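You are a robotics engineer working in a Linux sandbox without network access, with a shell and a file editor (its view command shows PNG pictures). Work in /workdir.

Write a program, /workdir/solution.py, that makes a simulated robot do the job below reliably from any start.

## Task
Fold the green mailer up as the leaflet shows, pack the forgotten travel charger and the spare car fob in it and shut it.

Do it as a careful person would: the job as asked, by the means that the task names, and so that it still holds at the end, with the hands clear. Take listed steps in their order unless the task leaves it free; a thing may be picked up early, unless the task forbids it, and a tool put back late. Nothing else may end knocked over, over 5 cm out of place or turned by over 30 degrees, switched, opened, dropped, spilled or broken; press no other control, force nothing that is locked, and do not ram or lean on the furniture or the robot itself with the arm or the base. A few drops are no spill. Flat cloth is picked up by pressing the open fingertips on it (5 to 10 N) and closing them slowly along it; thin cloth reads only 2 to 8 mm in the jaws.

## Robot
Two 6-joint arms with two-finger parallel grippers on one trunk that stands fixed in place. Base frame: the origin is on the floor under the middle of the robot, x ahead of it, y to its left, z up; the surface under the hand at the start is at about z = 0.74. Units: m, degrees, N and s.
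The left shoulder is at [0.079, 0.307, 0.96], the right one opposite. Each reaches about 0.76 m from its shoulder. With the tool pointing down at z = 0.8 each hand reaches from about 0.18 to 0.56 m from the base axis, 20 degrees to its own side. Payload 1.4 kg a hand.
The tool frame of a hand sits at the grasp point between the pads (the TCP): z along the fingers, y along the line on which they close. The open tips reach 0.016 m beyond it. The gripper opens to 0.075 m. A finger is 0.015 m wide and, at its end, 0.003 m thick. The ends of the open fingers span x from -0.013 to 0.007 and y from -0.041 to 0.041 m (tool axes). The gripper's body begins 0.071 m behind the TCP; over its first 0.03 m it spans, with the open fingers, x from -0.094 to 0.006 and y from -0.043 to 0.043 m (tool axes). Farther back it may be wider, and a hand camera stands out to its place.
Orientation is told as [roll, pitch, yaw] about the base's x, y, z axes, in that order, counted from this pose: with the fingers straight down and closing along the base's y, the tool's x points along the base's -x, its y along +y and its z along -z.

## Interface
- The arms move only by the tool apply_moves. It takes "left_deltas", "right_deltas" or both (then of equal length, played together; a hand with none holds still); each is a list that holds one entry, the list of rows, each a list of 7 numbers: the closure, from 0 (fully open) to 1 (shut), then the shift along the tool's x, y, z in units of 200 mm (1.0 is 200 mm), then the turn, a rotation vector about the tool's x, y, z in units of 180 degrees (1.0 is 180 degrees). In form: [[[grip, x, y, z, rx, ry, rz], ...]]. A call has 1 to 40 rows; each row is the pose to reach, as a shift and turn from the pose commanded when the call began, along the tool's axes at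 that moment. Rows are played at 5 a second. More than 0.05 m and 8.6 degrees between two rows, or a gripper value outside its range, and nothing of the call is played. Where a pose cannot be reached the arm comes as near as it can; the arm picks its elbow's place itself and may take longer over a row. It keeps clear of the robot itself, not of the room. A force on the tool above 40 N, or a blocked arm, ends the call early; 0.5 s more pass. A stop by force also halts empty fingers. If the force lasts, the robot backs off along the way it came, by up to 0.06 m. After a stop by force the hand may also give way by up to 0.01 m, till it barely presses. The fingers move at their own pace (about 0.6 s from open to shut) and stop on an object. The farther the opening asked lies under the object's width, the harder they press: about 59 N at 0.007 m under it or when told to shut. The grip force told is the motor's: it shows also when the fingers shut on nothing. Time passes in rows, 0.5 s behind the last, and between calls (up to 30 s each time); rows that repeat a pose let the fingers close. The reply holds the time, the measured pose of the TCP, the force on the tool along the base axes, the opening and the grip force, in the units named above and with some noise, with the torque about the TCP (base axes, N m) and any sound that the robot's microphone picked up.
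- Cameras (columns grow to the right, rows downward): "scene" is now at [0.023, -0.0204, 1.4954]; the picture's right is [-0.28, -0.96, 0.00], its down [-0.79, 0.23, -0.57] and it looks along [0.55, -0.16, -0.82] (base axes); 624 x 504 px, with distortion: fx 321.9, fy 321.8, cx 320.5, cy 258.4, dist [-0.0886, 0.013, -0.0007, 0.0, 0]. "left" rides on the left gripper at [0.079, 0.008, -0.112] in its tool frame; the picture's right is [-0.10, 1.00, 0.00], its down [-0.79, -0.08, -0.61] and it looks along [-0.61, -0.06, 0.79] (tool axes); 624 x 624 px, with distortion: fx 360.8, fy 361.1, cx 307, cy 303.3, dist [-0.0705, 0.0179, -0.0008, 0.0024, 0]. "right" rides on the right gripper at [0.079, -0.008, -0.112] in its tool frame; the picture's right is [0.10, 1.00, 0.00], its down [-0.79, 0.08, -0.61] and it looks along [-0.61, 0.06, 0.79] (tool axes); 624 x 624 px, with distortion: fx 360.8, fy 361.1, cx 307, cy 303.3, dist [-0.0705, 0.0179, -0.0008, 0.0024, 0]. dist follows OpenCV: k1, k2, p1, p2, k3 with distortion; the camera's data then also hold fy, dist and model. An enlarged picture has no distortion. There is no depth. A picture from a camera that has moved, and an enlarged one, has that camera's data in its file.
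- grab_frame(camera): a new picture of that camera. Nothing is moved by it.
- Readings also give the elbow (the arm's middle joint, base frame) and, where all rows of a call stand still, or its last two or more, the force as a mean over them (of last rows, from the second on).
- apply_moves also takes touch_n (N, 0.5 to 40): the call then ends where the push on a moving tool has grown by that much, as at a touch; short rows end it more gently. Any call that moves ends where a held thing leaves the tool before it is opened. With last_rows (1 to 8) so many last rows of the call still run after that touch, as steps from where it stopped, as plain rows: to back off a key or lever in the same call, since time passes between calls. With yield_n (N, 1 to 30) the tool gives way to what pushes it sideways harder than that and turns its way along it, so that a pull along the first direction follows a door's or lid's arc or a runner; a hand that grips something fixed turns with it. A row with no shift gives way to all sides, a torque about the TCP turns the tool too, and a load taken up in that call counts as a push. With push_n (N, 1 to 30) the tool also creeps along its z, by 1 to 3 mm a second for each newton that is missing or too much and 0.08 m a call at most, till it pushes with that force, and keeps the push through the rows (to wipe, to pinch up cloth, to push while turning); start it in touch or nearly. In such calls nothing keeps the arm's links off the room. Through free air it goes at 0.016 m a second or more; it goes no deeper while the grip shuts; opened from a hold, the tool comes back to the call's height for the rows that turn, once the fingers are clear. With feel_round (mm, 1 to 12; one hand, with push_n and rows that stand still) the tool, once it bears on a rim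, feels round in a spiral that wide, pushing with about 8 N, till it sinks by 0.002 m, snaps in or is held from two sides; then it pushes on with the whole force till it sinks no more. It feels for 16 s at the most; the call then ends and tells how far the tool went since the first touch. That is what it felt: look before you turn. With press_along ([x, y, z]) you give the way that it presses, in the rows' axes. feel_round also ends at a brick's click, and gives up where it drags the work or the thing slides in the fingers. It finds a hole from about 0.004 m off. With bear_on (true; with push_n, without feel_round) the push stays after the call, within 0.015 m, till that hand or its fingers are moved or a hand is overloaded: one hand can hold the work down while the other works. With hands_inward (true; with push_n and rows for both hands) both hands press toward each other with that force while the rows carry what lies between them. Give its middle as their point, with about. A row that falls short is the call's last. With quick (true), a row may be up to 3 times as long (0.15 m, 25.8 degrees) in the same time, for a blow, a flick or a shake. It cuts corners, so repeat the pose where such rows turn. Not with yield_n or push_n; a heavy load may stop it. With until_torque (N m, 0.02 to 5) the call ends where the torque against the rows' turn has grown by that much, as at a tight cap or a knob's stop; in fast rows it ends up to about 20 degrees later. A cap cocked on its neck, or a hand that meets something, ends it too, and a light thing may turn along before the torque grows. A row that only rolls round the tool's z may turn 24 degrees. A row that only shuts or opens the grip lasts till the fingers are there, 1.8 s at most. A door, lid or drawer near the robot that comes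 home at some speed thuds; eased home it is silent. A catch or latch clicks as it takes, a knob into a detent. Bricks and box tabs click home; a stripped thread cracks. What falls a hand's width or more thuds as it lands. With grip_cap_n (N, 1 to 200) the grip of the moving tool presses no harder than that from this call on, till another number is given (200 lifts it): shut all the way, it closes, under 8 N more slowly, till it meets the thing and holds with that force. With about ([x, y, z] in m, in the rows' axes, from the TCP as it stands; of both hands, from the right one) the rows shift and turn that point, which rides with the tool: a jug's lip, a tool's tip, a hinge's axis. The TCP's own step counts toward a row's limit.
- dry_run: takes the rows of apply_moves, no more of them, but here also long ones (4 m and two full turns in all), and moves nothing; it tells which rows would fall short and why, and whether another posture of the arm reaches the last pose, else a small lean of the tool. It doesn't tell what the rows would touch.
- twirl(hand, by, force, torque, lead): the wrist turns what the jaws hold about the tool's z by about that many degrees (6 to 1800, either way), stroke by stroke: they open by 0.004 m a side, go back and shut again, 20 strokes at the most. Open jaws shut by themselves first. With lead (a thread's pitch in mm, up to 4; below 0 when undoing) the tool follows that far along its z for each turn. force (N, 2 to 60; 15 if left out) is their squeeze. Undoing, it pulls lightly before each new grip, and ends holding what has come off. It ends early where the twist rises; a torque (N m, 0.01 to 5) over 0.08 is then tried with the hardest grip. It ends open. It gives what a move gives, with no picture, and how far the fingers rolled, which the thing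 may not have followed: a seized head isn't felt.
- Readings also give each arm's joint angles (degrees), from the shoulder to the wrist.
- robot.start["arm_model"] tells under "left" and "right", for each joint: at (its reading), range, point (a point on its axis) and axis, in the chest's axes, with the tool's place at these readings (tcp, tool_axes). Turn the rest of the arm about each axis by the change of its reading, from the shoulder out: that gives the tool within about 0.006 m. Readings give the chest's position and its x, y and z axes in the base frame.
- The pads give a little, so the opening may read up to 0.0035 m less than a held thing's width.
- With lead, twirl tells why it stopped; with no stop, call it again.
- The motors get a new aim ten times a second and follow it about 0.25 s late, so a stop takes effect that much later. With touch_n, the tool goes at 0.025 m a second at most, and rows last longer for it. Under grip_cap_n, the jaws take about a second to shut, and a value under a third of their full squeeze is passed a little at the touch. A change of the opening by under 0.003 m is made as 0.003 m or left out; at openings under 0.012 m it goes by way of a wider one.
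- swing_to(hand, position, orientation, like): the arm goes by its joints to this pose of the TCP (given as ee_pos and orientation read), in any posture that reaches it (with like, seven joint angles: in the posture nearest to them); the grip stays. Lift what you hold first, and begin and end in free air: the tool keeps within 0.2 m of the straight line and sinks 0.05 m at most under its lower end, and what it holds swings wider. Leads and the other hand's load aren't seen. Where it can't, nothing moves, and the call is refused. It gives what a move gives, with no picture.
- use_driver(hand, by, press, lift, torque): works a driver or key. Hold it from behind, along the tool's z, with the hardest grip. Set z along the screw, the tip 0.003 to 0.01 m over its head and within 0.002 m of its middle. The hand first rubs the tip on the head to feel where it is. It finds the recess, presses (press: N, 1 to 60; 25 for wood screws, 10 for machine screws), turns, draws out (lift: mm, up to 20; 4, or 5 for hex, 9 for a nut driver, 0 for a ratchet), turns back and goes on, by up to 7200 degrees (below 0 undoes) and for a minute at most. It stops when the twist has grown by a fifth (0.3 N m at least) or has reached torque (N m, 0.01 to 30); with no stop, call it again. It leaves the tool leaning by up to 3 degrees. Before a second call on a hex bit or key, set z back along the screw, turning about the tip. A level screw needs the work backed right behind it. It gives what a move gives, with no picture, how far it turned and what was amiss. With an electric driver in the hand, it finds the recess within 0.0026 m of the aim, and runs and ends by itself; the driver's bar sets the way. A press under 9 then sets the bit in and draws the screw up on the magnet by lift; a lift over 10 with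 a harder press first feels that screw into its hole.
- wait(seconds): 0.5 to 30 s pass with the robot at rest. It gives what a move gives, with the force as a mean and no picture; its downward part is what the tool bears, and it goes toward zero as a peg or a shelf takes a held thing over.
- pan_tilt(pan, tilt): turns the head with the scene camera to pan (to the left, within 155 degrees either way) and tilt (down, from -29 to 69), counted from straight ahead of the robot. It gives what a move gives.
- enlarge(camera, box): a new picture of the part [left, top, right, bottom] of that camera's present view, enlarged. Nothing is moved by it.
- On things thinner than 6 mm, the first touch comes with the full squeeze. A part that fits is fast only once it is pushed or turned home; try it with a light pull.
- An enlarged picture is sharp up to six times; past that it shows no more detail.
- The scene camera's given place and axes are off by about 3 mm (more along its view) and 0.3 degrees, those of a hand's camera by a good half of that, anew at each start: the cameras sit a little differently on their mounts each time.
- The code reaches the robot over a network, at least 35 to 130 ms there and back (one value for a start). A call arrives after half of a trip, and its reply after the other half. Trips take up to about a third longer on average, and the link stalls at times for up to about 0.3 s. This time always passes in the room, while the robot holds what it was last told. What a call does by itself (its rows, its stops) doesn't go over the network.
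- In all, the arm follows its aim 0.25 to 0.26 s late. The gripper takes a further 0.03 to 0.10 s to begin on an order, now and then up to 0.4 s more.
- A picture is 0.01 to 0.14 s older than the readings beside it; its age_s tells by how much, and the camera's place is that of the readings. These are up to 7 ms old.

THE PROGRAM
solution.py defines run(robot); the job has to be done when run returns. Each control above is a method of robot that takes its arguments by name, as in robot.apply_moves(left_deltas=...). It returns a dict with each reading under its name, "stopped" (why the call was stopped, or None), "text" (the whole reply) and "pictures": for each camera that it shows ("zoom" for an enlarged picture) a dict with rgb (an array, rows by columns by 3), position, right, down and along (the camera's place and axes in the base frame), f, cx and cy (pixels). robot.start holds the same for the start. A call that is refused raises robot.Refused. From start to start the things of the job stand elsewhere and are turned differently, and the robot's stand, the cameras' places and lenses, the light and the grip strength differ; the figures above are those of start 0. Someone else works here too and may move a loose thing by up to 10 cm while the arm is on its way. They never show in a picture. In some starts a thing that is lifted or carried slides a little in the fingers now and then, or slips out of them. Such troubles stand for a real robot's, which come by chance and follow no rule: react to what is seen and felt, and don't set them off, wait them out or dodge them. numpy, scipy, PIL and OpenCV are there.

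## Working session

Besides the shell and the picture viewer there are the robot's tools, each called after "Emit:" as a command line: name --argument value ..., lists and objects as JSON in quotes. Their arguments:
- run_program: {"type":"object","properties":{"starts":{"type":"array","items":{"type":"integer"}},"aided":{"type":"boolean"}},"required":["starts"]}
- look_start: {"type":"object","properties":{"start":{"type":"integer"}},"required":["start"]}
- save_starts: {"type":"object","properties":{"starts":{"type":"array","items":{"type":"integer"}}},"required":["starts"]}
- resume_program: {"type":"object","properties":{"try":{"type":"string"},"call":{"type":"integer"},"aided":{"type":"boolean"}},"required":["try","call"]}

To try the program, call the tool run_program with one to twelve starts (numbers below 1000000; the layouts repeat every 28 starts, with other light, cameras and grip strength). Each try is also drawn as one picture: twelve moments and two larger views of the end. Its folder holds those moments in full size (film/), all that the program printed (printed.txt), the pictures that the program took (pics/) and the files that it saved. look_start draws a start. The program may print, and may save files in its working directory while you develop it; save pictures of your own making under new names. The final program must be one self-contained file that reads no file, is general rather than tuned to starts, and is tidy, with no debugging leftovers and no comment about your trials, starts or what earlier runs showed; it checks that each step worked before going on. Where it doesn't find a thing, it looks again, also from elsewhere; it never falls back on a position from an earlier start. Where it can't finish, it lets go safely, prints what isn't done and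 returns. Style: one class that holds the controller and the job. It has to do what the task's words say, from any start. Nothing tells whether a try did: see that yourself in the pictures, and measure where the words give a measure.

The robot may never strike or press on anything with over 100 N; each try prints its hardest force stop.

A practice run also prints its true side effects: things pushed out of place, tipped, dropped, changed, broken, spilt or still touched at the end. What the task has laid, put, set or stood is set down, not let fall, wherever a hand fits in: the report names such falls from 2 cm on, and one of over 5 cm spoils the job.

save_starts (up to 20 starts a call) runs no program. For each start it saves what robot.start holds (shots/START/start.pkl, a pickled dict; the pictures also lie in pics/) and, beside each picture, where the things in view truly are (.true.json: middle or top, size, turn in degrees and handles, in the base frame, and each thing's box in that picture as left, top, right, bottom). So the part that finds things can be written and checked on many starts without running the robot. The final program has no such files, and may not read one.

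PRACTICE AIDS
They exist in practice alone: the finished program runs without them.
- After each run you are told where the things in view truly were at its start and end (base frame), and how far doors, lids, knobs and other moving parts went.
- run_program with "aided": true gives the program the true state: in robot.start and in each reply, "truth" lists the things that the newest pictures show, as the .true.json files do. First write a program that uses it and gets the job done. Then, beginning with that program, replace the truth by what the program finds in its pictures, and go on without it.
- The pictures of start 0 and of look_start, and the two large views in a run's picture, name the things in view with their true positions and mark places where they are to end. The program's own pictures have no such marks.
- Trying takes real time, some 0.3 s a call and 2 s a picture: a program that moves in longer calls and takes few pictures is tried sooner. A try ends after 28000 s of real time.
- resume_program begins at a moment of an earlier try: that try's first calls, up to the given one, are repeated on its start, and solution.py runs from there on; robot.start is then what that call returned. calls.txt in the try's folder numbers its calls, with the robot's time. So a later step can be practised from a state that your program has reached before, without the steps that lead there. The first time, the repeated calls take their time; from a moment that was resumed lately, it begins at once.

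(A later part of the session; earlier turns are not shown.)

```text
truly, at the start (base frame, m): green mailer middle [0.38, -0.023, 0.741], turned -94.0 degrees; forgotten travel charger middle [0.517, 0.191, 0.75], turned -83.0 degrees; green mailer inside top [0.384, -0.023, 0.743], turned -94.0 degrees; spare car fob middle [0.415, -0.405, 0.748], turned -149.0 degrees; green mailer right wall top middle [0.37, -0.19, 0.741], turned to 0.0 degrees (shut 90.0, open 0.0); green mailer right outer wall middle [0.372, -0.153, 0.741], turned to -0.0 degrees (shut 90.0, open 0.0); green mailer right inner wall middle [0.367, -0.226, 0.741], turned to 0.0 degrees (shut 90.0, open 0.0); green mailer right front ear middle [0.283, -0.136, 0.741], turned to -0.0 degrees (shut 90.0, open 0.0); green mailer right back ear middle [0.462, -0.147, 0.741], turned to 0.0 degrees (shut 90.0, open 0.0); green mailer front wall middle [0.29, -0.017, 0.741], turned to 0.0 degrees (shut 90.0, open 0.0); green mailer back wall middle [0.471, -0.029, 0.741], turned to -0.0 degrees (shut 90.0, open 0.0); green mailer right lid wing middle [0.553, -0.144, 0.741], turned to 0.0 degrees (shut 90.0, open 0.0); green mailer lid middle [0.56, -0.035, 0.741], turned to -0.0 degrees (shut 90.0, open 0.0); green mailer left front ear middle [0.298, 0.101, 0.741], turned to -0.0 degrees (shut 90.0, open 0.0); green mailer left inner wall middle [0.393, 0.18, 0.741], turned to 0.0 degrees (shut 90.0, open 0.0); green mailer left outer wall middle [0.388, 0.107, 0.741], turned to -0.0 degrees (shut 90.0, open 0.0)
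truly, at the end (base frame, m): green mailer middle [0.415, 0.368, 0.756], turned 168.0 degrees; forgotten travel charger middle [0.618, 0.405, 0.75], turned -20.0 degrees; green mailer inside top [0.415, 0.364, 0.757], turned 168.0 degrees; spare car fob middle [0.407, -0.474, 0.748], turned 154.0 degrees; green mailer right front ear middle [0.317, 0.475, 0.785], turned to 0.1 degrees (shut 90.0, open 0.0); green mailer right wall top middle [0.252, 0.403, 0.756], turned to -0.1 degrees (shut 90.0, open 0.0); green mailer right outer wall middle [0.288, 0.395, 0.756], turned to 0.0 degrees (shut 90.0, open 0.0); green mailer right inner wall middle [0.217, 0.41, 0.756], turned to -0.1 degrees (shut 90.0, open 0.0); green mailer front wall middle [0.433, 0.451, 0.786], turned to 12.7 degrees (shut 90.0, open 0.0); green mailer right back ear middle [0.281, 0.307, 0.742], turned to 0.4 degrees (shut 90.0, open 0.0); green mailer back wall middle [0.397, 0.281, 0.742], turned to 14.2 degrees (shut 90.0, open 0.0); green mailer left front ear middle [0.549, 0.426, 0.785], turned to 0.2 degrees (shut 90.0, open 0.0); green mailer right lid wing middle [0.271, 0.216, 0.742], turned to 0.4 degrees (shut 90.0, open 0.0); green mailer left outer wall middle [0.543, 0.341, 0.756], turned to 0.0 degrees (shut 90.0, open 0.0); green mailer lid middle [0.378, 0.193, 0.742], turned to 0.2 degrees (shut 90.0, open 0.0); green mailer left wall top middle [0.579, 0.333, 0.756], turned to -0.0 degrees (shut 90.0, open 0.0)
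truly, parts that move: green mailer right wall top turns from 90 (shut) to 0 (open) degrees: 0 at the start, -0.1 to 0 on the way, -0.1 at the end; green mailer right outer wall turns from 90 (shut) to 0 (open) degrees: -0 at the start, -0 to 0.6 on the way, 0 at the end; green mailer right inner wall turns from 90 (shut) to 0 (open) degrees: 0 at the start, -0.1 to 0 on the way, -0.1 at the end; green mailer right front ear turns from 90 (shut) to 0 (open) degrees: -0 at the start, -0 to 0.1 on the way, 0.1 at the end; green mailer right back ear turns from 90 (shut) to 0 (open) degrees: 0 at the start, 0 to 0.5 on the way, 0.4 at the end; green mailer front wall turns from 90 (shut) to 0 (open) degrees: 0 at the start, 0 to 36.4 on the way, 12.7 at the end; green mailer back wall turns from 90 (shut) to 0 (open) degrees: -0 at the start, -0.1 to 42.4 on the way, 14.2 at the end; green mailer right lid wing turns from 90 (shut) to 0 (open) degrees: 0 at the start, 0 to 0.4 on the way, 0.4 at the end
clear the charger out of the way: the charger is no longer where it was seen
Not done: raise the back wall and all after it (it did not work in several tries).

start 6054: the program ran to its end; ended at 694 s after 609 calls; force stops 0; side effects: none; picture: runs/083_start6054/film.png
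truly, at the start (base frame, m): green mailer middle [0.35, -0.047, 0.741], turned -65.0 degrees; forgotten travel charger middle [0.349, 0.271, 0.75], turned -80.0 degrees; green mailer inside top [0.353, -0.045, 0.743], turned -65.0 degrees; spare car fob middle [0.49, -0.38, 0.748], turned 46.0 degrees; green mailer left outer wall middle [0.296, 0.071, 0.741], turned to -0.0 degrees (shut 90.0, open 0.0); green mailer left wall top middle [0.28, 0.105, 0.741], turned to 0.0 degrees (shut 90.0, open 0.0); green mailer left back ear middle [0.382, 0.098, 0.741], turned to 0.0 degrees (shut 90.0, open 0.0); green mailer left inner wall middle [0.265, 0.138, 0.741], turned to 0.0 degrees (shut 90.0, open 0.0); green mailer left front ear middle [0.219, 0.023, 0.741], turned to -0.0 degrees (shut 90.0, open 0.0); green mailer back wall middle [0.433, -0.009, 0.741], turned to -0.0 degrees (shut 90.0, open 0.0); green mailer left lid wing middle [0.468, 0.128, 0.741], turned to 0.0 degrees (shut 90.0, open 0.0); green mailer front wall middle [0.267, -0.085, 0.741], turned to 0.0 degrees (shut 90.0, open 0.0); green mailer lid middle [0.514, 0.028, 0.741], turned to -0.0 degrees (shut 90.0, open 0.0); green mailer right back ear middle [0.481, -0.117, 0.741], turned to 0.0 degrees (shut 90.0, open 0.0); green mailer right outer wall middle [0.404, -0.165, 0.741], turned to -0.0 degrees (shut 90.0, open 0.0); green mailer right front ear middle [0.318, -0.192, 0.741], turned to -0.0 degrees (shut 90.0, open 0.0)
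truly, at the end (base frame, m): green mailer middle [0.387, 0.005, 0.741], turned -93.0 degrees; forgotten travel charger middle [0.393, 0.042, 0.753], turned -3.0 degrees; green mailer left wall top middle [0.392, 0.098, 0.809], turned to 90.0 degrees (shut 90.0, open 0.0); green mailer left front ear middle [0.36, 0.099, 0.774], turned to 89.5 degrees (shut 90.0, open 0.0); green mailer left outer wall middle [0.392, 0.101, 0.775], turned to 89.6 degrees (shut 90.0, open 0.0); green mailer right wall top middle [0.382, -0.089, 0.809], turned to 89.8 degrees (shut 90.0, open 0.0); green mailer left inner wall middle [0.392, 0.094, 0.776], turned to 89.4 degrees (shut 90.0, open 0.0); green mailer left lid wing middle [0.393, 0.089, 0.781], turned to 90.2 degrees (shut 90.0, open 0.0)
truly, parts that move: green mailer left outer wall turns from 90 (shut) to 0 (open) degrees: -0 at the start, -0 to 90.4 on the way, 89.6 at the end; green mailer left wall top turns from 90 (shut) to 0 (open) degrees: 0 at the start, -0.1 to 98.6 on the way, 90 at the end; green mailer left back ear turns from 90 (shut) to 0 (open) degrees: 0 at the start, -6.1 to 152.9 on the way, 89.5 at the end; green mailer left inner wall turns from 90 (shut) to 0 (open) degrees: 0 at the start, 0 to 106.7 on the way, 89.4 at the end; green mailer left front ear turns from 90 (shut) to 0 (open) degrees: -0 at the start, -9 to 152.6 on the way, 89.5 at the end; green mailer back wall turns from 90 (shut) to 0 (open) degrees: -0 at the start, -0.1 to 138 on the way, 91.1 at the end; green mailer left lid wing turns from 90 (shut) to 0 (open) degrees: 0 at the start, 0 to 155.3 on the way, 90.2 at the end; green mailer front wall turns from 90 (shut) to 0 (open) degrees: 0 at the start, 0 to 139.4 on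 the way, 89.2 at the end
The mailer is folded, packed and shut.

start 6056: the program ran to its end; ended at 661 s after 598 calls; force stops 0; side effects: none; picture: runs/083_start6056/film.png
truly, at the start (base frame, m): green mailer middle [0.495, 0.031, 0.741], turned -128.0 degrees; forgotten travel charger middle [0.497, 0.375, 0.75], turned 22.0 degrees; green mailer inside top [0.499, 0.029, 0.743], turned -128.0 degrees; spare car fob middle [0.503, -0.245, 0.748], turned 43.0 degrees; green mailer right inner wall middle [0.369, -0.128, 0.741], turned to 0.0 degrees (shut 90.0, open 0.0); green mailer right wall top middle [0.392, -0.099, 0.741], turned to -0.0 degrees (shut 90.0, open 0.0); green mailer right front ear middle [0.352, -0.006, 0.741], turned to -0.0 degrees (shut 90.0, open 0.0); green mailer right outer wall middle [0.415, -0.07, 0.741], turned to -0.0 degrees (shut 90.0, open 0.0); green mailer right back ear middle [0.492, -0.117, 0.741], turned to 0.0 degrees (shut 90.0, open 0.0); green mailer front wall middle [0.424, 0.088, 0.741], turned to 0.0 degrees (shut 90.0, open 0.0); green mailer left front ear middle [0.499, 0.18, 0.741], turned to -0.0 degrees (shut 90.0, open 0.0); green mailer back wall middle [0.567, -0.025, 0.741], turned to -0.0 degrees (shut 90.0, open 0.0); green mailer right lid wing middle [0.569, -0.167, 0.741], turned to 0.0 degrees (shut 90.0, open 0.0); green mailer left outer wall middle [0.576, 0.133, 0.741], turned to -0.0 degrees (shut 90.0, open 0.0); green mailer lid middle [0.637, -0.081, 0.741], turned to -0.0 degrees (shut 90.0, open 0.0); green mailer left wall top middle [0.599, 0.162, 0.741], turned to 0.0 degrees (shut 90.0, open 0.0)
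truly, at the end (base frame, m): green mailer middle [0.374, -0.006, 0.741], turned -98.0 degrees; forgotten travel charger middle [0.378, 0.03, 0.753], turned -8.0 degrees; green mailer right wall top middle [0.361, -0.099, 0.809], turned to 90.3 degrees (shut 90.0, open 0.0); green mailer right outer wall middle [0.361, -0.102, 0.775], turned to 89.6 degrees (shut 90.0, open 0.0); green mailer left wall top middle [0.388, 0.086, 0.809], turned to 89.5 degrees (shut 90.0, open 0.0); green mailer right front ear middle [0.329, -0.094, 0.774], turned to 89.5 degrees (shut 90.0, open 0.0); green mailer left front ear middle [0.356, 0.09, 0.774], turned to 89.5 degrees (shut 90.0, open 0.0); green mailer right inner wall middle [0.362, -0.095, 0.776], turned to 89.1 degrees (shut 90.0, open 0.0); green mailer right lid wing middle [0.364, -0.088, 0.781], turned to 95.3 degrees (shut 90.0, open 0.0); green mailer left outer wall middle [0.388, 0.089, 0.775], turned to 89.6 degrees (shut 90.0, open 0.0)
truly, parts that move: green mailer right inner wall turns from 90 (shut) to 0 (open) degrees: 0 at the start, 0 to 109.3 on the way, 89.1 at the end; green mailer right wall top turns from 90 (shut) to 0 (open) degrees: -0 at the start, -0 to 98.2 on the way, 90.3 at the end; green mailer right front ear turns from 90 (shut) to 0 (open) degrees: -0 at the start, -4.7 to 149.8 on the way, 89.5 at the end; green mailer right outer wall turns from 90 (shut) to 0 (open) degrees: -0 at the start, -0.9 to 90.4 on the way, 89.6 at the end; green mailer right back ear turns from 90 (shut) to 0 (open) degrees: 0 at the start, -7.9 to 160.6 on the way, 89.5 at the end; green mailer front wall turns from 90 (shut) to 0 (open) degrees: 0 at the start, 0 to 137.2 on the way, 89.3 at the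 end; green mailer left front ear turns from 90 (shut) to 0 (open) degrees: -0 at the start, -4.7 to 145.7 on the way, 89.5 at the end; green mailer back wall turns from 90 (shut) to 0 (open) degrees: -0 at the start, -0 to 138.8 on the way, 91.1 at the end
The mailer is folded, packed and shut.

start 6063: the program ran to its end; ended at 657 s after 589 calls; force stops 0; side effects: none; picture: runs/083_start6063/film.png
truly, at the start (base frame, m): green mailer middle [0.517, -0.187, 0.741], turned 80.0 degrees; forgotten travel charger middle [0.419, 0.148, 0.75], turned -178.0 degrees; green mailer inside top [0.513, -0.186, 0.743], turned 80.0 degrees; spare car fob middle [0.56, -0.54, 0.748], turned 75.0 degrees; green mailer left inner wall middle [0.481, -0.387, 0.741], turned to 0.0 degrees (shut 90.0, open 0.0); green mailer left lid wing middle [0.32, -0.263, 0.741], turned to 0.0 degrees (shut 90.0, open 0.0); green mailer left wall top middle [0.487, -0.351, 0.741], turned to 0.0 degrees (shut 90.0, open 0.0); green mailer left back ear middle [0.408, -0.287, 0.741], turned to 0.0 degrees (shut 90.0, open 0.0); green mailer left outer wall middle [0.494, -0.315, 0.741], turned to -0.0 degrees (shut 90.0, open 0.0)
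truly, at the end (base frame, m): green mailer middle [0.416, -0.007, 0.741], turned -92.0 degrees; forgotten travel charger middle [0.421, 0.026, 0.753], turned 179.0 degrees; green mailer right wall top middle [0.413, -0.1, 0.809], turned to 90.1 degrees (shut 90.0, open 0.0); green mailer right front ear middle [0.381, -0.099, 0.774], turned to 89.5 degrees (shut 90.0, open 0.0); green mailer right outer wall middle [0.413, -0.103, 0.775], turned to 89.6 degrees (shut 90.0, open 0.0); green mailer right inner wall middle [0.413, -0.096, 0.776], turned to 89.3 degrees (shut 90.0, open 0.0); green mailer left wall top middle [0.419, 0.086, 0.809], turned to 90.3 degrees (shut 90.0, open 0.0)
truly, parts that move: green mailer left inner wall turns from 90 (shut) to 0 (open) degrees: 0 at the start, 0 to 109.1 on the way, 89.1 at the end; green mailer left lid wing turns from 90 (shut) to 0 (open) degrees: 0 at the start, 0 to 164.3 on the way, 95 at the end; green mailer left wall top turns from 90 (shut) to 0 (open) degrees: 0 at the start, 0 to 98.6 on the way, 90.3 at the end; green mailer left back ear turns from 90 (shut) to 0 (open) degrees: 0 at the start, -6.8 to 165.4 on the way, 89.5 at the end; green mailer left outer wall turns from 90 (shut) to 0 (open) degrees: -0 at the start, -0 to 90.4 on the way, 89.6 at the end; green mailer lid turns from 90 (shut) to 0 (open) degrees: -0 at the start, -2.1 to 91.3 on the way, 91.3 at the end; green mailer left front ear turns from 90 (shut) to 0 (open) degrees: -0 at the start, -7.5 to 147.3 on the way, 89.5 at the end; green mailer back wall turns from 90 (shut) to 0 (open) degrees: -0 at the start, -0 to 138.3 on the way, 91.1 at the end
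The mailer is folded, packed and shut.

start 6066: the program ran to its end; ended at 645 s after 578 calls; force stops 0; side effects: none; picture: runs/083_start6066/film.png
truly, at the start (base frame, m): green mailer middle [0.409, 0.051, 0.741], turned -76.0 degrees; forgotten travel charger middle [0.367, 0.365, 0.75], turned -59.0 degrees; green mailer inside top [0.413, 0.052, 0.743], turned -76.0 degrees; spare car fob middle [0.568, -0.32, 0.748], turned 73.0 degrees; green mailer left wall top middle [0.369, 0.213, 0.741], turned to 0.0 degrees (shut 90.0, open 0.0); green mailer left outer wall middle [0.378, 0.177, 0.741], turned to -0.0 degrees (shut 90.0, open 0.0); green mailer left inner wall middle [0.36, 0.248, 0.741], turned to 0.0 degrees (shut 90.0, open 0.0); green mailer left front ear middle [0.294, 0.145, 0.741], turned to -0.0 degrees (shut 90.0, open 0.0); green mailer left back ear middle [0.468, 0.188, 0.741], turned to 0.0 degrees (shut 90.0, open 0.0); green mailer front wall middle [0.321, 0.03, 0.741], turned to 0.0 degrees (shut 90.0, open 0.0); green mailer back wall middle [0.497, 0.073, 0.741], turned to -0.0 degrees (shut 90.0, open 0.0); green mailer left lid wing middle [0.558, 0.201, 0.741], turned to 0.0 degrees (shut 90.0, open 0.0); green mailer lid middle [0.584, 0.094, 0.741], turned to -0.0 degrees (shut 90.0, open 0.0); green mailer right front ear middle [0.35, -0.085, 0.741], turned to -0.0 degrees (shut 90.0, open 0.0); green mailer right outer wall middle [0.44, -0.075, 0.741], turned to -0.0 degrees (shut 90.0, open 0.0); green mailer right back ear middle [0.524, -0.043, 0.741], turned to 0.0 degrees (shut 90.0, open 0.0)
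truly, at the end (base frame, m): green mailer middle [0.383, 0.004, 0.741], turned -93.0 degrees; forgotten travel charger middle [0.388, 0.038, 0.753], turned -3.0 degrees; green mailer right wall top middle [0.379, -0.089, 0.808], turned to 90.4 degrees (shut 90.0, open 0.0); green mailer left wall top middle [0.387, 0.097, 0.809], turned to 90.3 degrees (shut 90.0, open 0.0); green mailer left front ear middle [0.355, 0.098, 0.774], turned to 89.5 degrees (shut 90.0, open 0.0); green mailer right front ear middle [0.346, -0.088, 0.774], turned to 89.5 degrees (shut 90.0, open 0.0); green mailer right outer wall middle [0.378, -0.093, 0.775], turned to 89.6 degrees (shut 90.0, open 0.0); green mailer left outer wall middle [0.387, 0.1, 0.775], turned to 89.6 degrees (shut 90.0, open 0.0); green mailer right inner wall middle [0.379, -0.086, 0.775], turned to 89.0 degrees (shut 90.0, open 0.0)
truly, parts that move: green mailer left wall top turns from 90 (shut) to 0 (open) degrees: 0 at the start, -0.1 to 98.4 on the way, 90.3 at the end; green mailer left outer wall turns from 90 (shut) to 0 (open) degrees: -0 at the start, -0 to 90.4 on the way, 89.6 at the end; green mailer left inner wall turns from 90 (shut) to 0 (open) degrees: 0 at the start, 0 to 109 on the way, 89.1 at the end; green mailer left front ear turns from 90 (shut) to 0 (open) degrees: -0 at the start, -8.4 to 150.9 on the way, 89.5 at the end; green mailer left back ear turns from 90 (shut) to 0 (open) degrees: 0 at the start, -8.3 to 156.1 on the way, 89.5 at the end; green mailer front wall turns from 90 (shut) to 0 (open) degrees: 0 at the start, 0 to 139.1 on the way, 89.3 at the end; green mailer back wall turns from 90 (shut) to 0 (open) degrees: -0 at the start, -0 to 139.1 on the way, 91.1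 at the end; green mailer left lid wing turns from 90 (shut) to 0 (open) degrees: 0 at the start, 0 to 165 on the way, 94.2 at the end
The mailer is folded, packed and shut.

start 6067: the program ran to its end; ended at 642 s after 569 calls; force stops 0; side effects: none; picture: runs/083_start6067/film.png
truly, at the start (base frame, m): green mailer middle [0.415, 0.056, 0.741], turned -68.0 degrees; forgotten travel charger middle [0.576, 0.324, 0.75], turned -160.0 degrees; green mailer inside top [0.419, 0.057, 0.743], turned -68.0 degrees; spare car fob middle [0.543, -0.279, 0.748], turned -150.0 degrees; green mailer left inner wall middle [0.339, 0.244, 0.741], turned to 0.0 degrees (shut 90.0, open 0.0); green mailer left wall top middle [0.352, 0.21, 0.741], turned to 0.0 degrees (shut 90.0, open 0.0); green mailer left outer wall middle [0.366, 0.176, 0.741], turned to -0.0 degrees (shut 90.0, open 0.0); green mailer right front ear middle [0.376, -0.088, 0.741], turned to -0.0 degrees (shut 90.0, open 0.0); green mailer left back ear middle [0.454, 0.199, 0.741], turned to 0.0 degrees (shut 90.0, open 0.0); green mailer left front ear middle [0.287, 0.132, 0.741], turned to -0.0 degrees (shut 90.0, open 0.0); green mailer right inner wall middle [0.491, -0.133, 0.741], turned to 0.0 degrees (shut 90.0, open 0.0)
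truly, at the end (base frame, m): green mailer middle [0.407, 0.002, 0.741], turned -94.0 degrees; forgotten travel charger middle [0.409, 0.038, 0.753], turned 176.0 degrees; green mailer right wall top middle [0.401, -0.091, 0.809], turned to 90.2 degrees (shut 90.0, open 0.0); green mailer left wall top middle [0.412, 0.095, 0.809], turned to 90.0 degrees (shut 90.0, open 0.0); green mailer right front ear middle [0.369, -0.089, 0.774], turned to 89.5 degrees (shut 90.0, open 0.0); green mailer left front ear middle [0.38, 0.097, 0.774], turned to 89.5 degrees (shut 90.0, open 0.0); green mailer right outer wall middle [0.401, -0.094, 0.775], turned to 89.6 degrees (shut 90.0, open 0.0)
truly, parts that move: green mailer left inner wall turns from 90 (shut) to 0 (open) degrees: 0 at the start, 0 to 112.1 on the way, 89.4 at the end; green mailer left wall top turns from 90 (shut) to 0 (open) degrees: 0 at the start, -0.1 to 97.9 on the way, 90 at the end; green mailer left outer wall turns from 90 (shut) to 0 (open) degrees: -0 at the start, -0 to 90.4 on the way, 89.6 at the end; green mailer right front ear turns from 90 (shut) to 0 (open) degrees: -0 at the start, -7.8 to 144.3 on the way, 89.5 at the end; green mailer left back ear turns from 90 (shut) to 0 (open) degrees: 0 at the start, -7 to 156.2 on the way, 89.5 at the end; green mailer left front ear turns from 90 (shut) to 0 (open) degrees: -0 at the start, -7.8 to 147 on the way, 89.5 at the end; green mailer right inner wall turns from 90 (shut) to 0 (open) degrees: 0 at the start, 0 to 112.7 on the way, 89.2 at the end; green mailer left lid wing turns from 90 (shut) to 0 (open) degrees: 0 at the start, 0 to 164.8 on the way, 92.4 at the end
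The mailer is folded, packed and shut.

start 6068: the program ran to its end; ended at 670 s after 563 calls; force stops 0; side effects: none; picture: runs/083_start6068/film.png
truly, at the start (base frame, m): green mailer middle [0.491, -0.108, 0.741], turned -115.0 degrees; forgotten travel charger middle [0.435, 0.179, 0.75], turned -70.0 degrees; green mailer inside top [0.494, -0.11, 0.743], turned -115.0 degrees; spare car fob middle [0.652, -0.384, 0.748], turned -28.0 degrees; green mailer right inner wall middle [0.406, -0.293, 0.741], turned to 0.0 degrees (shut 90.0, open 0.0); green mailer right wall top middle [0.421, -0.26, 0.741], turned to 0.0 degrees (shut 90.0, open 0.0); green mailer right outer wall middle [0.437, -0.226, 0.741], turned to -0.0 degrees (shut 90.0, open 0.0)
truly, at the end (base frame, m): green mailer middle [0.4, -0.001, 0.741], turned -95.0 degrees; forgotten travel charger middle [0.401, 0.032, 0.753], turned -5.0 degrees; green mailer right wall top middle [0.392, -0.094, 0.809], turned to 90.2 degrees (shut 90.0, open 0.0); green mailer left wall top middle [0.407, 0.092, 0.809], turned to 89.9 degrees (shut 90.0, open 0.0); green mailer left front ear middle [0.375, 0.095, 0.774], turned to 89.5 degrees (shut 90.0, open 0.0); green mailer right front ear middle [0.36, -0.091, 0.774], turned to 89.5 degrees (shut 90.0, open 0.0); green mailer right outer wall middle [0.392, -0.097, 0.775], turned to 89.6 degrees (shut 90.0, open 0.0); green mailer left outer wall middle [0.408, 0.095, 0.775], turned to 89.6 degrees (shut 90.0, open 0.0); green mailer right inner wall middle [0.393, -0.09, 0.776], turned to 89.2 degrees (shut 90.0, open 0.0)
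truly, parts that move: green mailer right inner wall turns from 90 (shut) to 0 (open) degrees: 0 at the start, 0 to 111.4 on the way, 89.2 at the end; green mailer right wall top turns from 90 (shut) to 0 (open) degrees: 0 at the start, 0 to 98 on the way, 90.2 at the end; green mailer right outer wall turns from 90 (shut) to 0 (open) degrees: -0 at the start, -0.7 to 90.4 on the way, 89.6 at the end; green mailer right front ear turns from 90 (shut) to 0 (open) degrees: -0 at the start, -4.9 to 148.5 on the way, 89.5 at the end; green mailer right back ear turns from 90 (shut) to 0 (open) degrees: 0 at the start, -6.9 to 157.1 on the way, 89.5 at the end; green mailer right lid wing turns from 90 (shut) to 0 (open) degrees: 0 at the start, 0 to 158.7 on the way, 92.7 at the end; green mailer left front ear turns from 90 (shut) to 0 (open) degrees: -0 at the start, -4.9 to 145.4 on the way, 89.5 at the end; green mailer front wall turns from 90 (shut) to 0 (open) degrees: 0 at the start, 0 to 137.3 on the way, 89.3 at the end
The mailer is folded, packed and shut.

start 6069: the program ran to its end; ended at 685 s after 590 calls; force stops 0; side effects: none; picture: runs/083_start6069/film.png
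truly, at the start (base frame, m): green mailer middle [0.38, -0.139, 0.741], turned -124.0 degrees; forgotten travel charger middle [0.421, 0.26, 0.75], turned 148.0 degrees; green mailer inside top [0.383, -0.141, 0.743], turned -124.0 degrees; spare car fob middle [0.568, -0.428, 0.748], turned 42.0 degrees; green mailer right inner wall middle [0.266, -0.307, 0.741], turned to 0.0 degrees (shut 90.0, open 0.0); green mailer right wall top middle [0.286, -0.277, 0.741], turned to 0.0 degrees (shut 90.0, open 0.0); green mailer right back ear middle [0.388, -0.288, 0.741], turned to 0.0 degrees (shut 90.0, open 0.0); green mailer right lid wing middle [0.468, -0.332, 0.741], turned to 0.0 degrees (shut 90.0, open 0.0); green mailer right outer wall middle [0.307, -0.247, 0.741], turned to -0.0 degrees (shut 90.0, open 0.0)
truly, at the end (base frame, m): green mailer middle [0.406, -0.001, 0.741], turned -94.0 degrees; forgotten travel charger middle [0.408, 0.031, 0.753], turned 175.0 degrees; green mailer right wall top middle [0.4, -0.094, 0.809], turned to 90.2 degrees (shut 90.0, open 0.0); green mailer right front ear middle [0.368, -0.092, 0.774], turned to 89.5 degrees (shut 90.0, open 0.0); green mailer right outer wall middle [0.4, -0.098, 0.775], turned to 89.6 degrees (shut 90.0, open 0.0); green mailer left wall top middle [0.412, 0.092, 0.809], turned to 89.3 degrees (shut 90.0, open 0.0); green mailer left front ear middle [0.38, 0.094, 0.774], turned to 89.5 degrees (shut 90.0, open 0.0)
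truly, parts that move: green mailer right inner wall turns from 90 (shut) to 0 (open) degrees: 0 at the start, 0 to 108.9 on the way, 89.2 at the end; green mailer right wall top turns from 90 (shut) to 0 (open) degrees: 0 at the start, -0.1 to 98.5 on the way, 90.2 at the end; green mailer right back ear turns from 90 (shut) to 0 (open) degrees: 0 at the start, -9.1 to 156.5 on the way, 89.5 at the end; green mailer right lid wing turns from 90 (shut) to 0 (open) degrees: 0 at the start, 0 to 159.3 on the way, 92.4 at the end; green mailer right outer wall turns from 90 (shut) to 0 (open) degrees: -0 at the start, -0 to 90.4 on the way, 89.6 at the end; green mailer right front ear turns from 90 (shut) to 0 (open) degrees: -0 at the start, -7.9 to 147.3 on the way, 89.5 at the end; green mailer back wall turns from 90 (shut) to 0 (open) degrees: -0 at the start, -0 to 139.4 on the way, 91.1 at the end; green mailer lid turns from 90 (shut) to 0 (open) degrees: -0 at the start, -3 to 91.3 on the way, 91.2 at the end
The mailer is folded, packed and shut.

start 6070: the program ran to its end; ended at 717 s after 690 calls; force stops 0; side effects: none; picture: runs/083_start6070/film.png
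truly, at the start (base frame, m): green mailer middle [0.488, -0.028, 0.741], turned -128.0 degrees; forgotten travel charger middle [0.447, 0.319, 0.75], turned -61.0 degrees; green mailer inside top [0.491, -0.03, 0.743], turned -128.0 degrees; spare car fob middle [0.514, -0.342, 0.748], turned -69.0 degrees; green mailer right wall top middle [0.385, -0.159, 0.741], turned to 0.0 degrees (shut 90.0, open 0.0); green mailer right inner wall middle [0.362, -0.187, 0.741], turned to 0.0 degrees (shut 90.0, open 0.0); green mailer right outer wall middle [0.408, -0.13, 0.741], turned to -0.0 degrees (shut 90.0, open 0.0); green mailer right front ear middle [0.344, -0.065, 0.741], turned to -0.0 degrees (shut 90.0, open 0.0); green mailer right back ear middle [0.485, -0.176, 0.741], turned to 0.0 degrees (shut 90.0, open 0.0); green mailer front wall middle [0.417, 0.029, 0.741], turned to 0.0 degrees (shut 90.0, open 0.0); green mailer left front ear middle [0.491, 0.121, 0.741], turned to -0.0 degrees (shut 90.0, open 0.0); green mailer right lid wing middle [0.562, -0.226, 0.741], turned to 0.0 degrees (shut 90.0, open 0.0); green mailer back wall middle [0.56, -0.084, 0.741], turned to -0.0 degrees (shut 90.0, open 0.0); green mailer left outer wall middle [0.569, 0.074, 0.741], turned to -0.0 degrees (shut 90.0, open 0.0); green mailer lid middle [0.63, -0.14, 0.741], turned to -0.0 degrees (shut 90.0, open 0.0); green mailer left wall top middle [0.592, 0.103, 0.741], turned to 0.0 degrees (shut 90.0, open 0.0)
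truly, at the end (base frame, m): green mailer middle [0.395, -0.004, 0.741], turned -94.0 degrees; forgotten travel charger middle [0.399, 0.028, 0.753], turned -5.0 degrees; green mailer right wall top middle [0.388, -0.097, 0.809], turned to 89.9 degrees (shut 90.0, open 0.0); green mailer left wall top middle [0.402, 0.089, 0.809], turned to 90.0 degrees (shut 90.0, open 0.0); green mailer left front ear middle [0.37, 0.092, 0.774], turned to 89.5 degrees (shut 90.0, open 0.0); green mailer right outer wall middle [0.387, -0.1, 0.775], turned to 89.6 degrees (shut 90.0, open 0.0); green mailer right front ear middle [0.356, -0.094, 0.774], turned to 89.5 degrees (shut 90.0, open 0.0); green mailer left outer wall middle [0.403, 0.092, 0.775], turned to 89.6 degrees (shut 90.0, open 0.0); green mailer right inner wall middle [0.388, -0.093, 0.776], turned to 89.5 degrees (shut 90.0, open 0.0)
truly, parts that move: green mailer right wall top turns from 90 (shut) to 0 (open) degrees: 0 at the start, 0 to 98.4 on the way, 89.9 at the end; green mailer right inner wall turns from 90 (shut) to 0 (open) degrees: 0 at the start, 0 to 108.2 on the way, 89.5 at the end; green mailer right outer wall turns from 90 (shut) to 0 (open) degrees: -0 at the start, -0.1 to 90.4 on the way, 89.6 at the end; green mailer right front ear turns from 90 (shut) to 0 (open) degrees: -0 at the start, -8.3 to 147.1 on the way, 89.5 at the end; green mailer right back ear turns from 90 (shut) to 0 (open) degrees: 0 at the start, -8.1 to 159.5 on the way, 89.5 at the end; green mailer front wall turns from 90 (shut) to 0 (open) degrees: 0 at the start, 0 to 139 on the way, 89.2 at the end; green mailer left front ear turns from 90 (shut) to 0 (open) degrees: -0 at the start, -8.3 to 145.6 on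 the way, 89.5 at the end; green mailer right lid wing turns from 90 (shut) to 0 (open) degrees: 0 at the start, 0 to 161.1 on the way, 93.2 at the end
clear the charger out of the way: a move was cut short: stopped in row 9 (left hand): the held thing left the tool; the commanded pose is now the measured one
clear the fob out of the way: the fob is no longer where it was seen
clear the fob out of the way: a move was cut short: stopped in row 6 (right hand): the held thing left the tool; the commanded pose is now the measured one
The mailer is folded, packed and shut.
```

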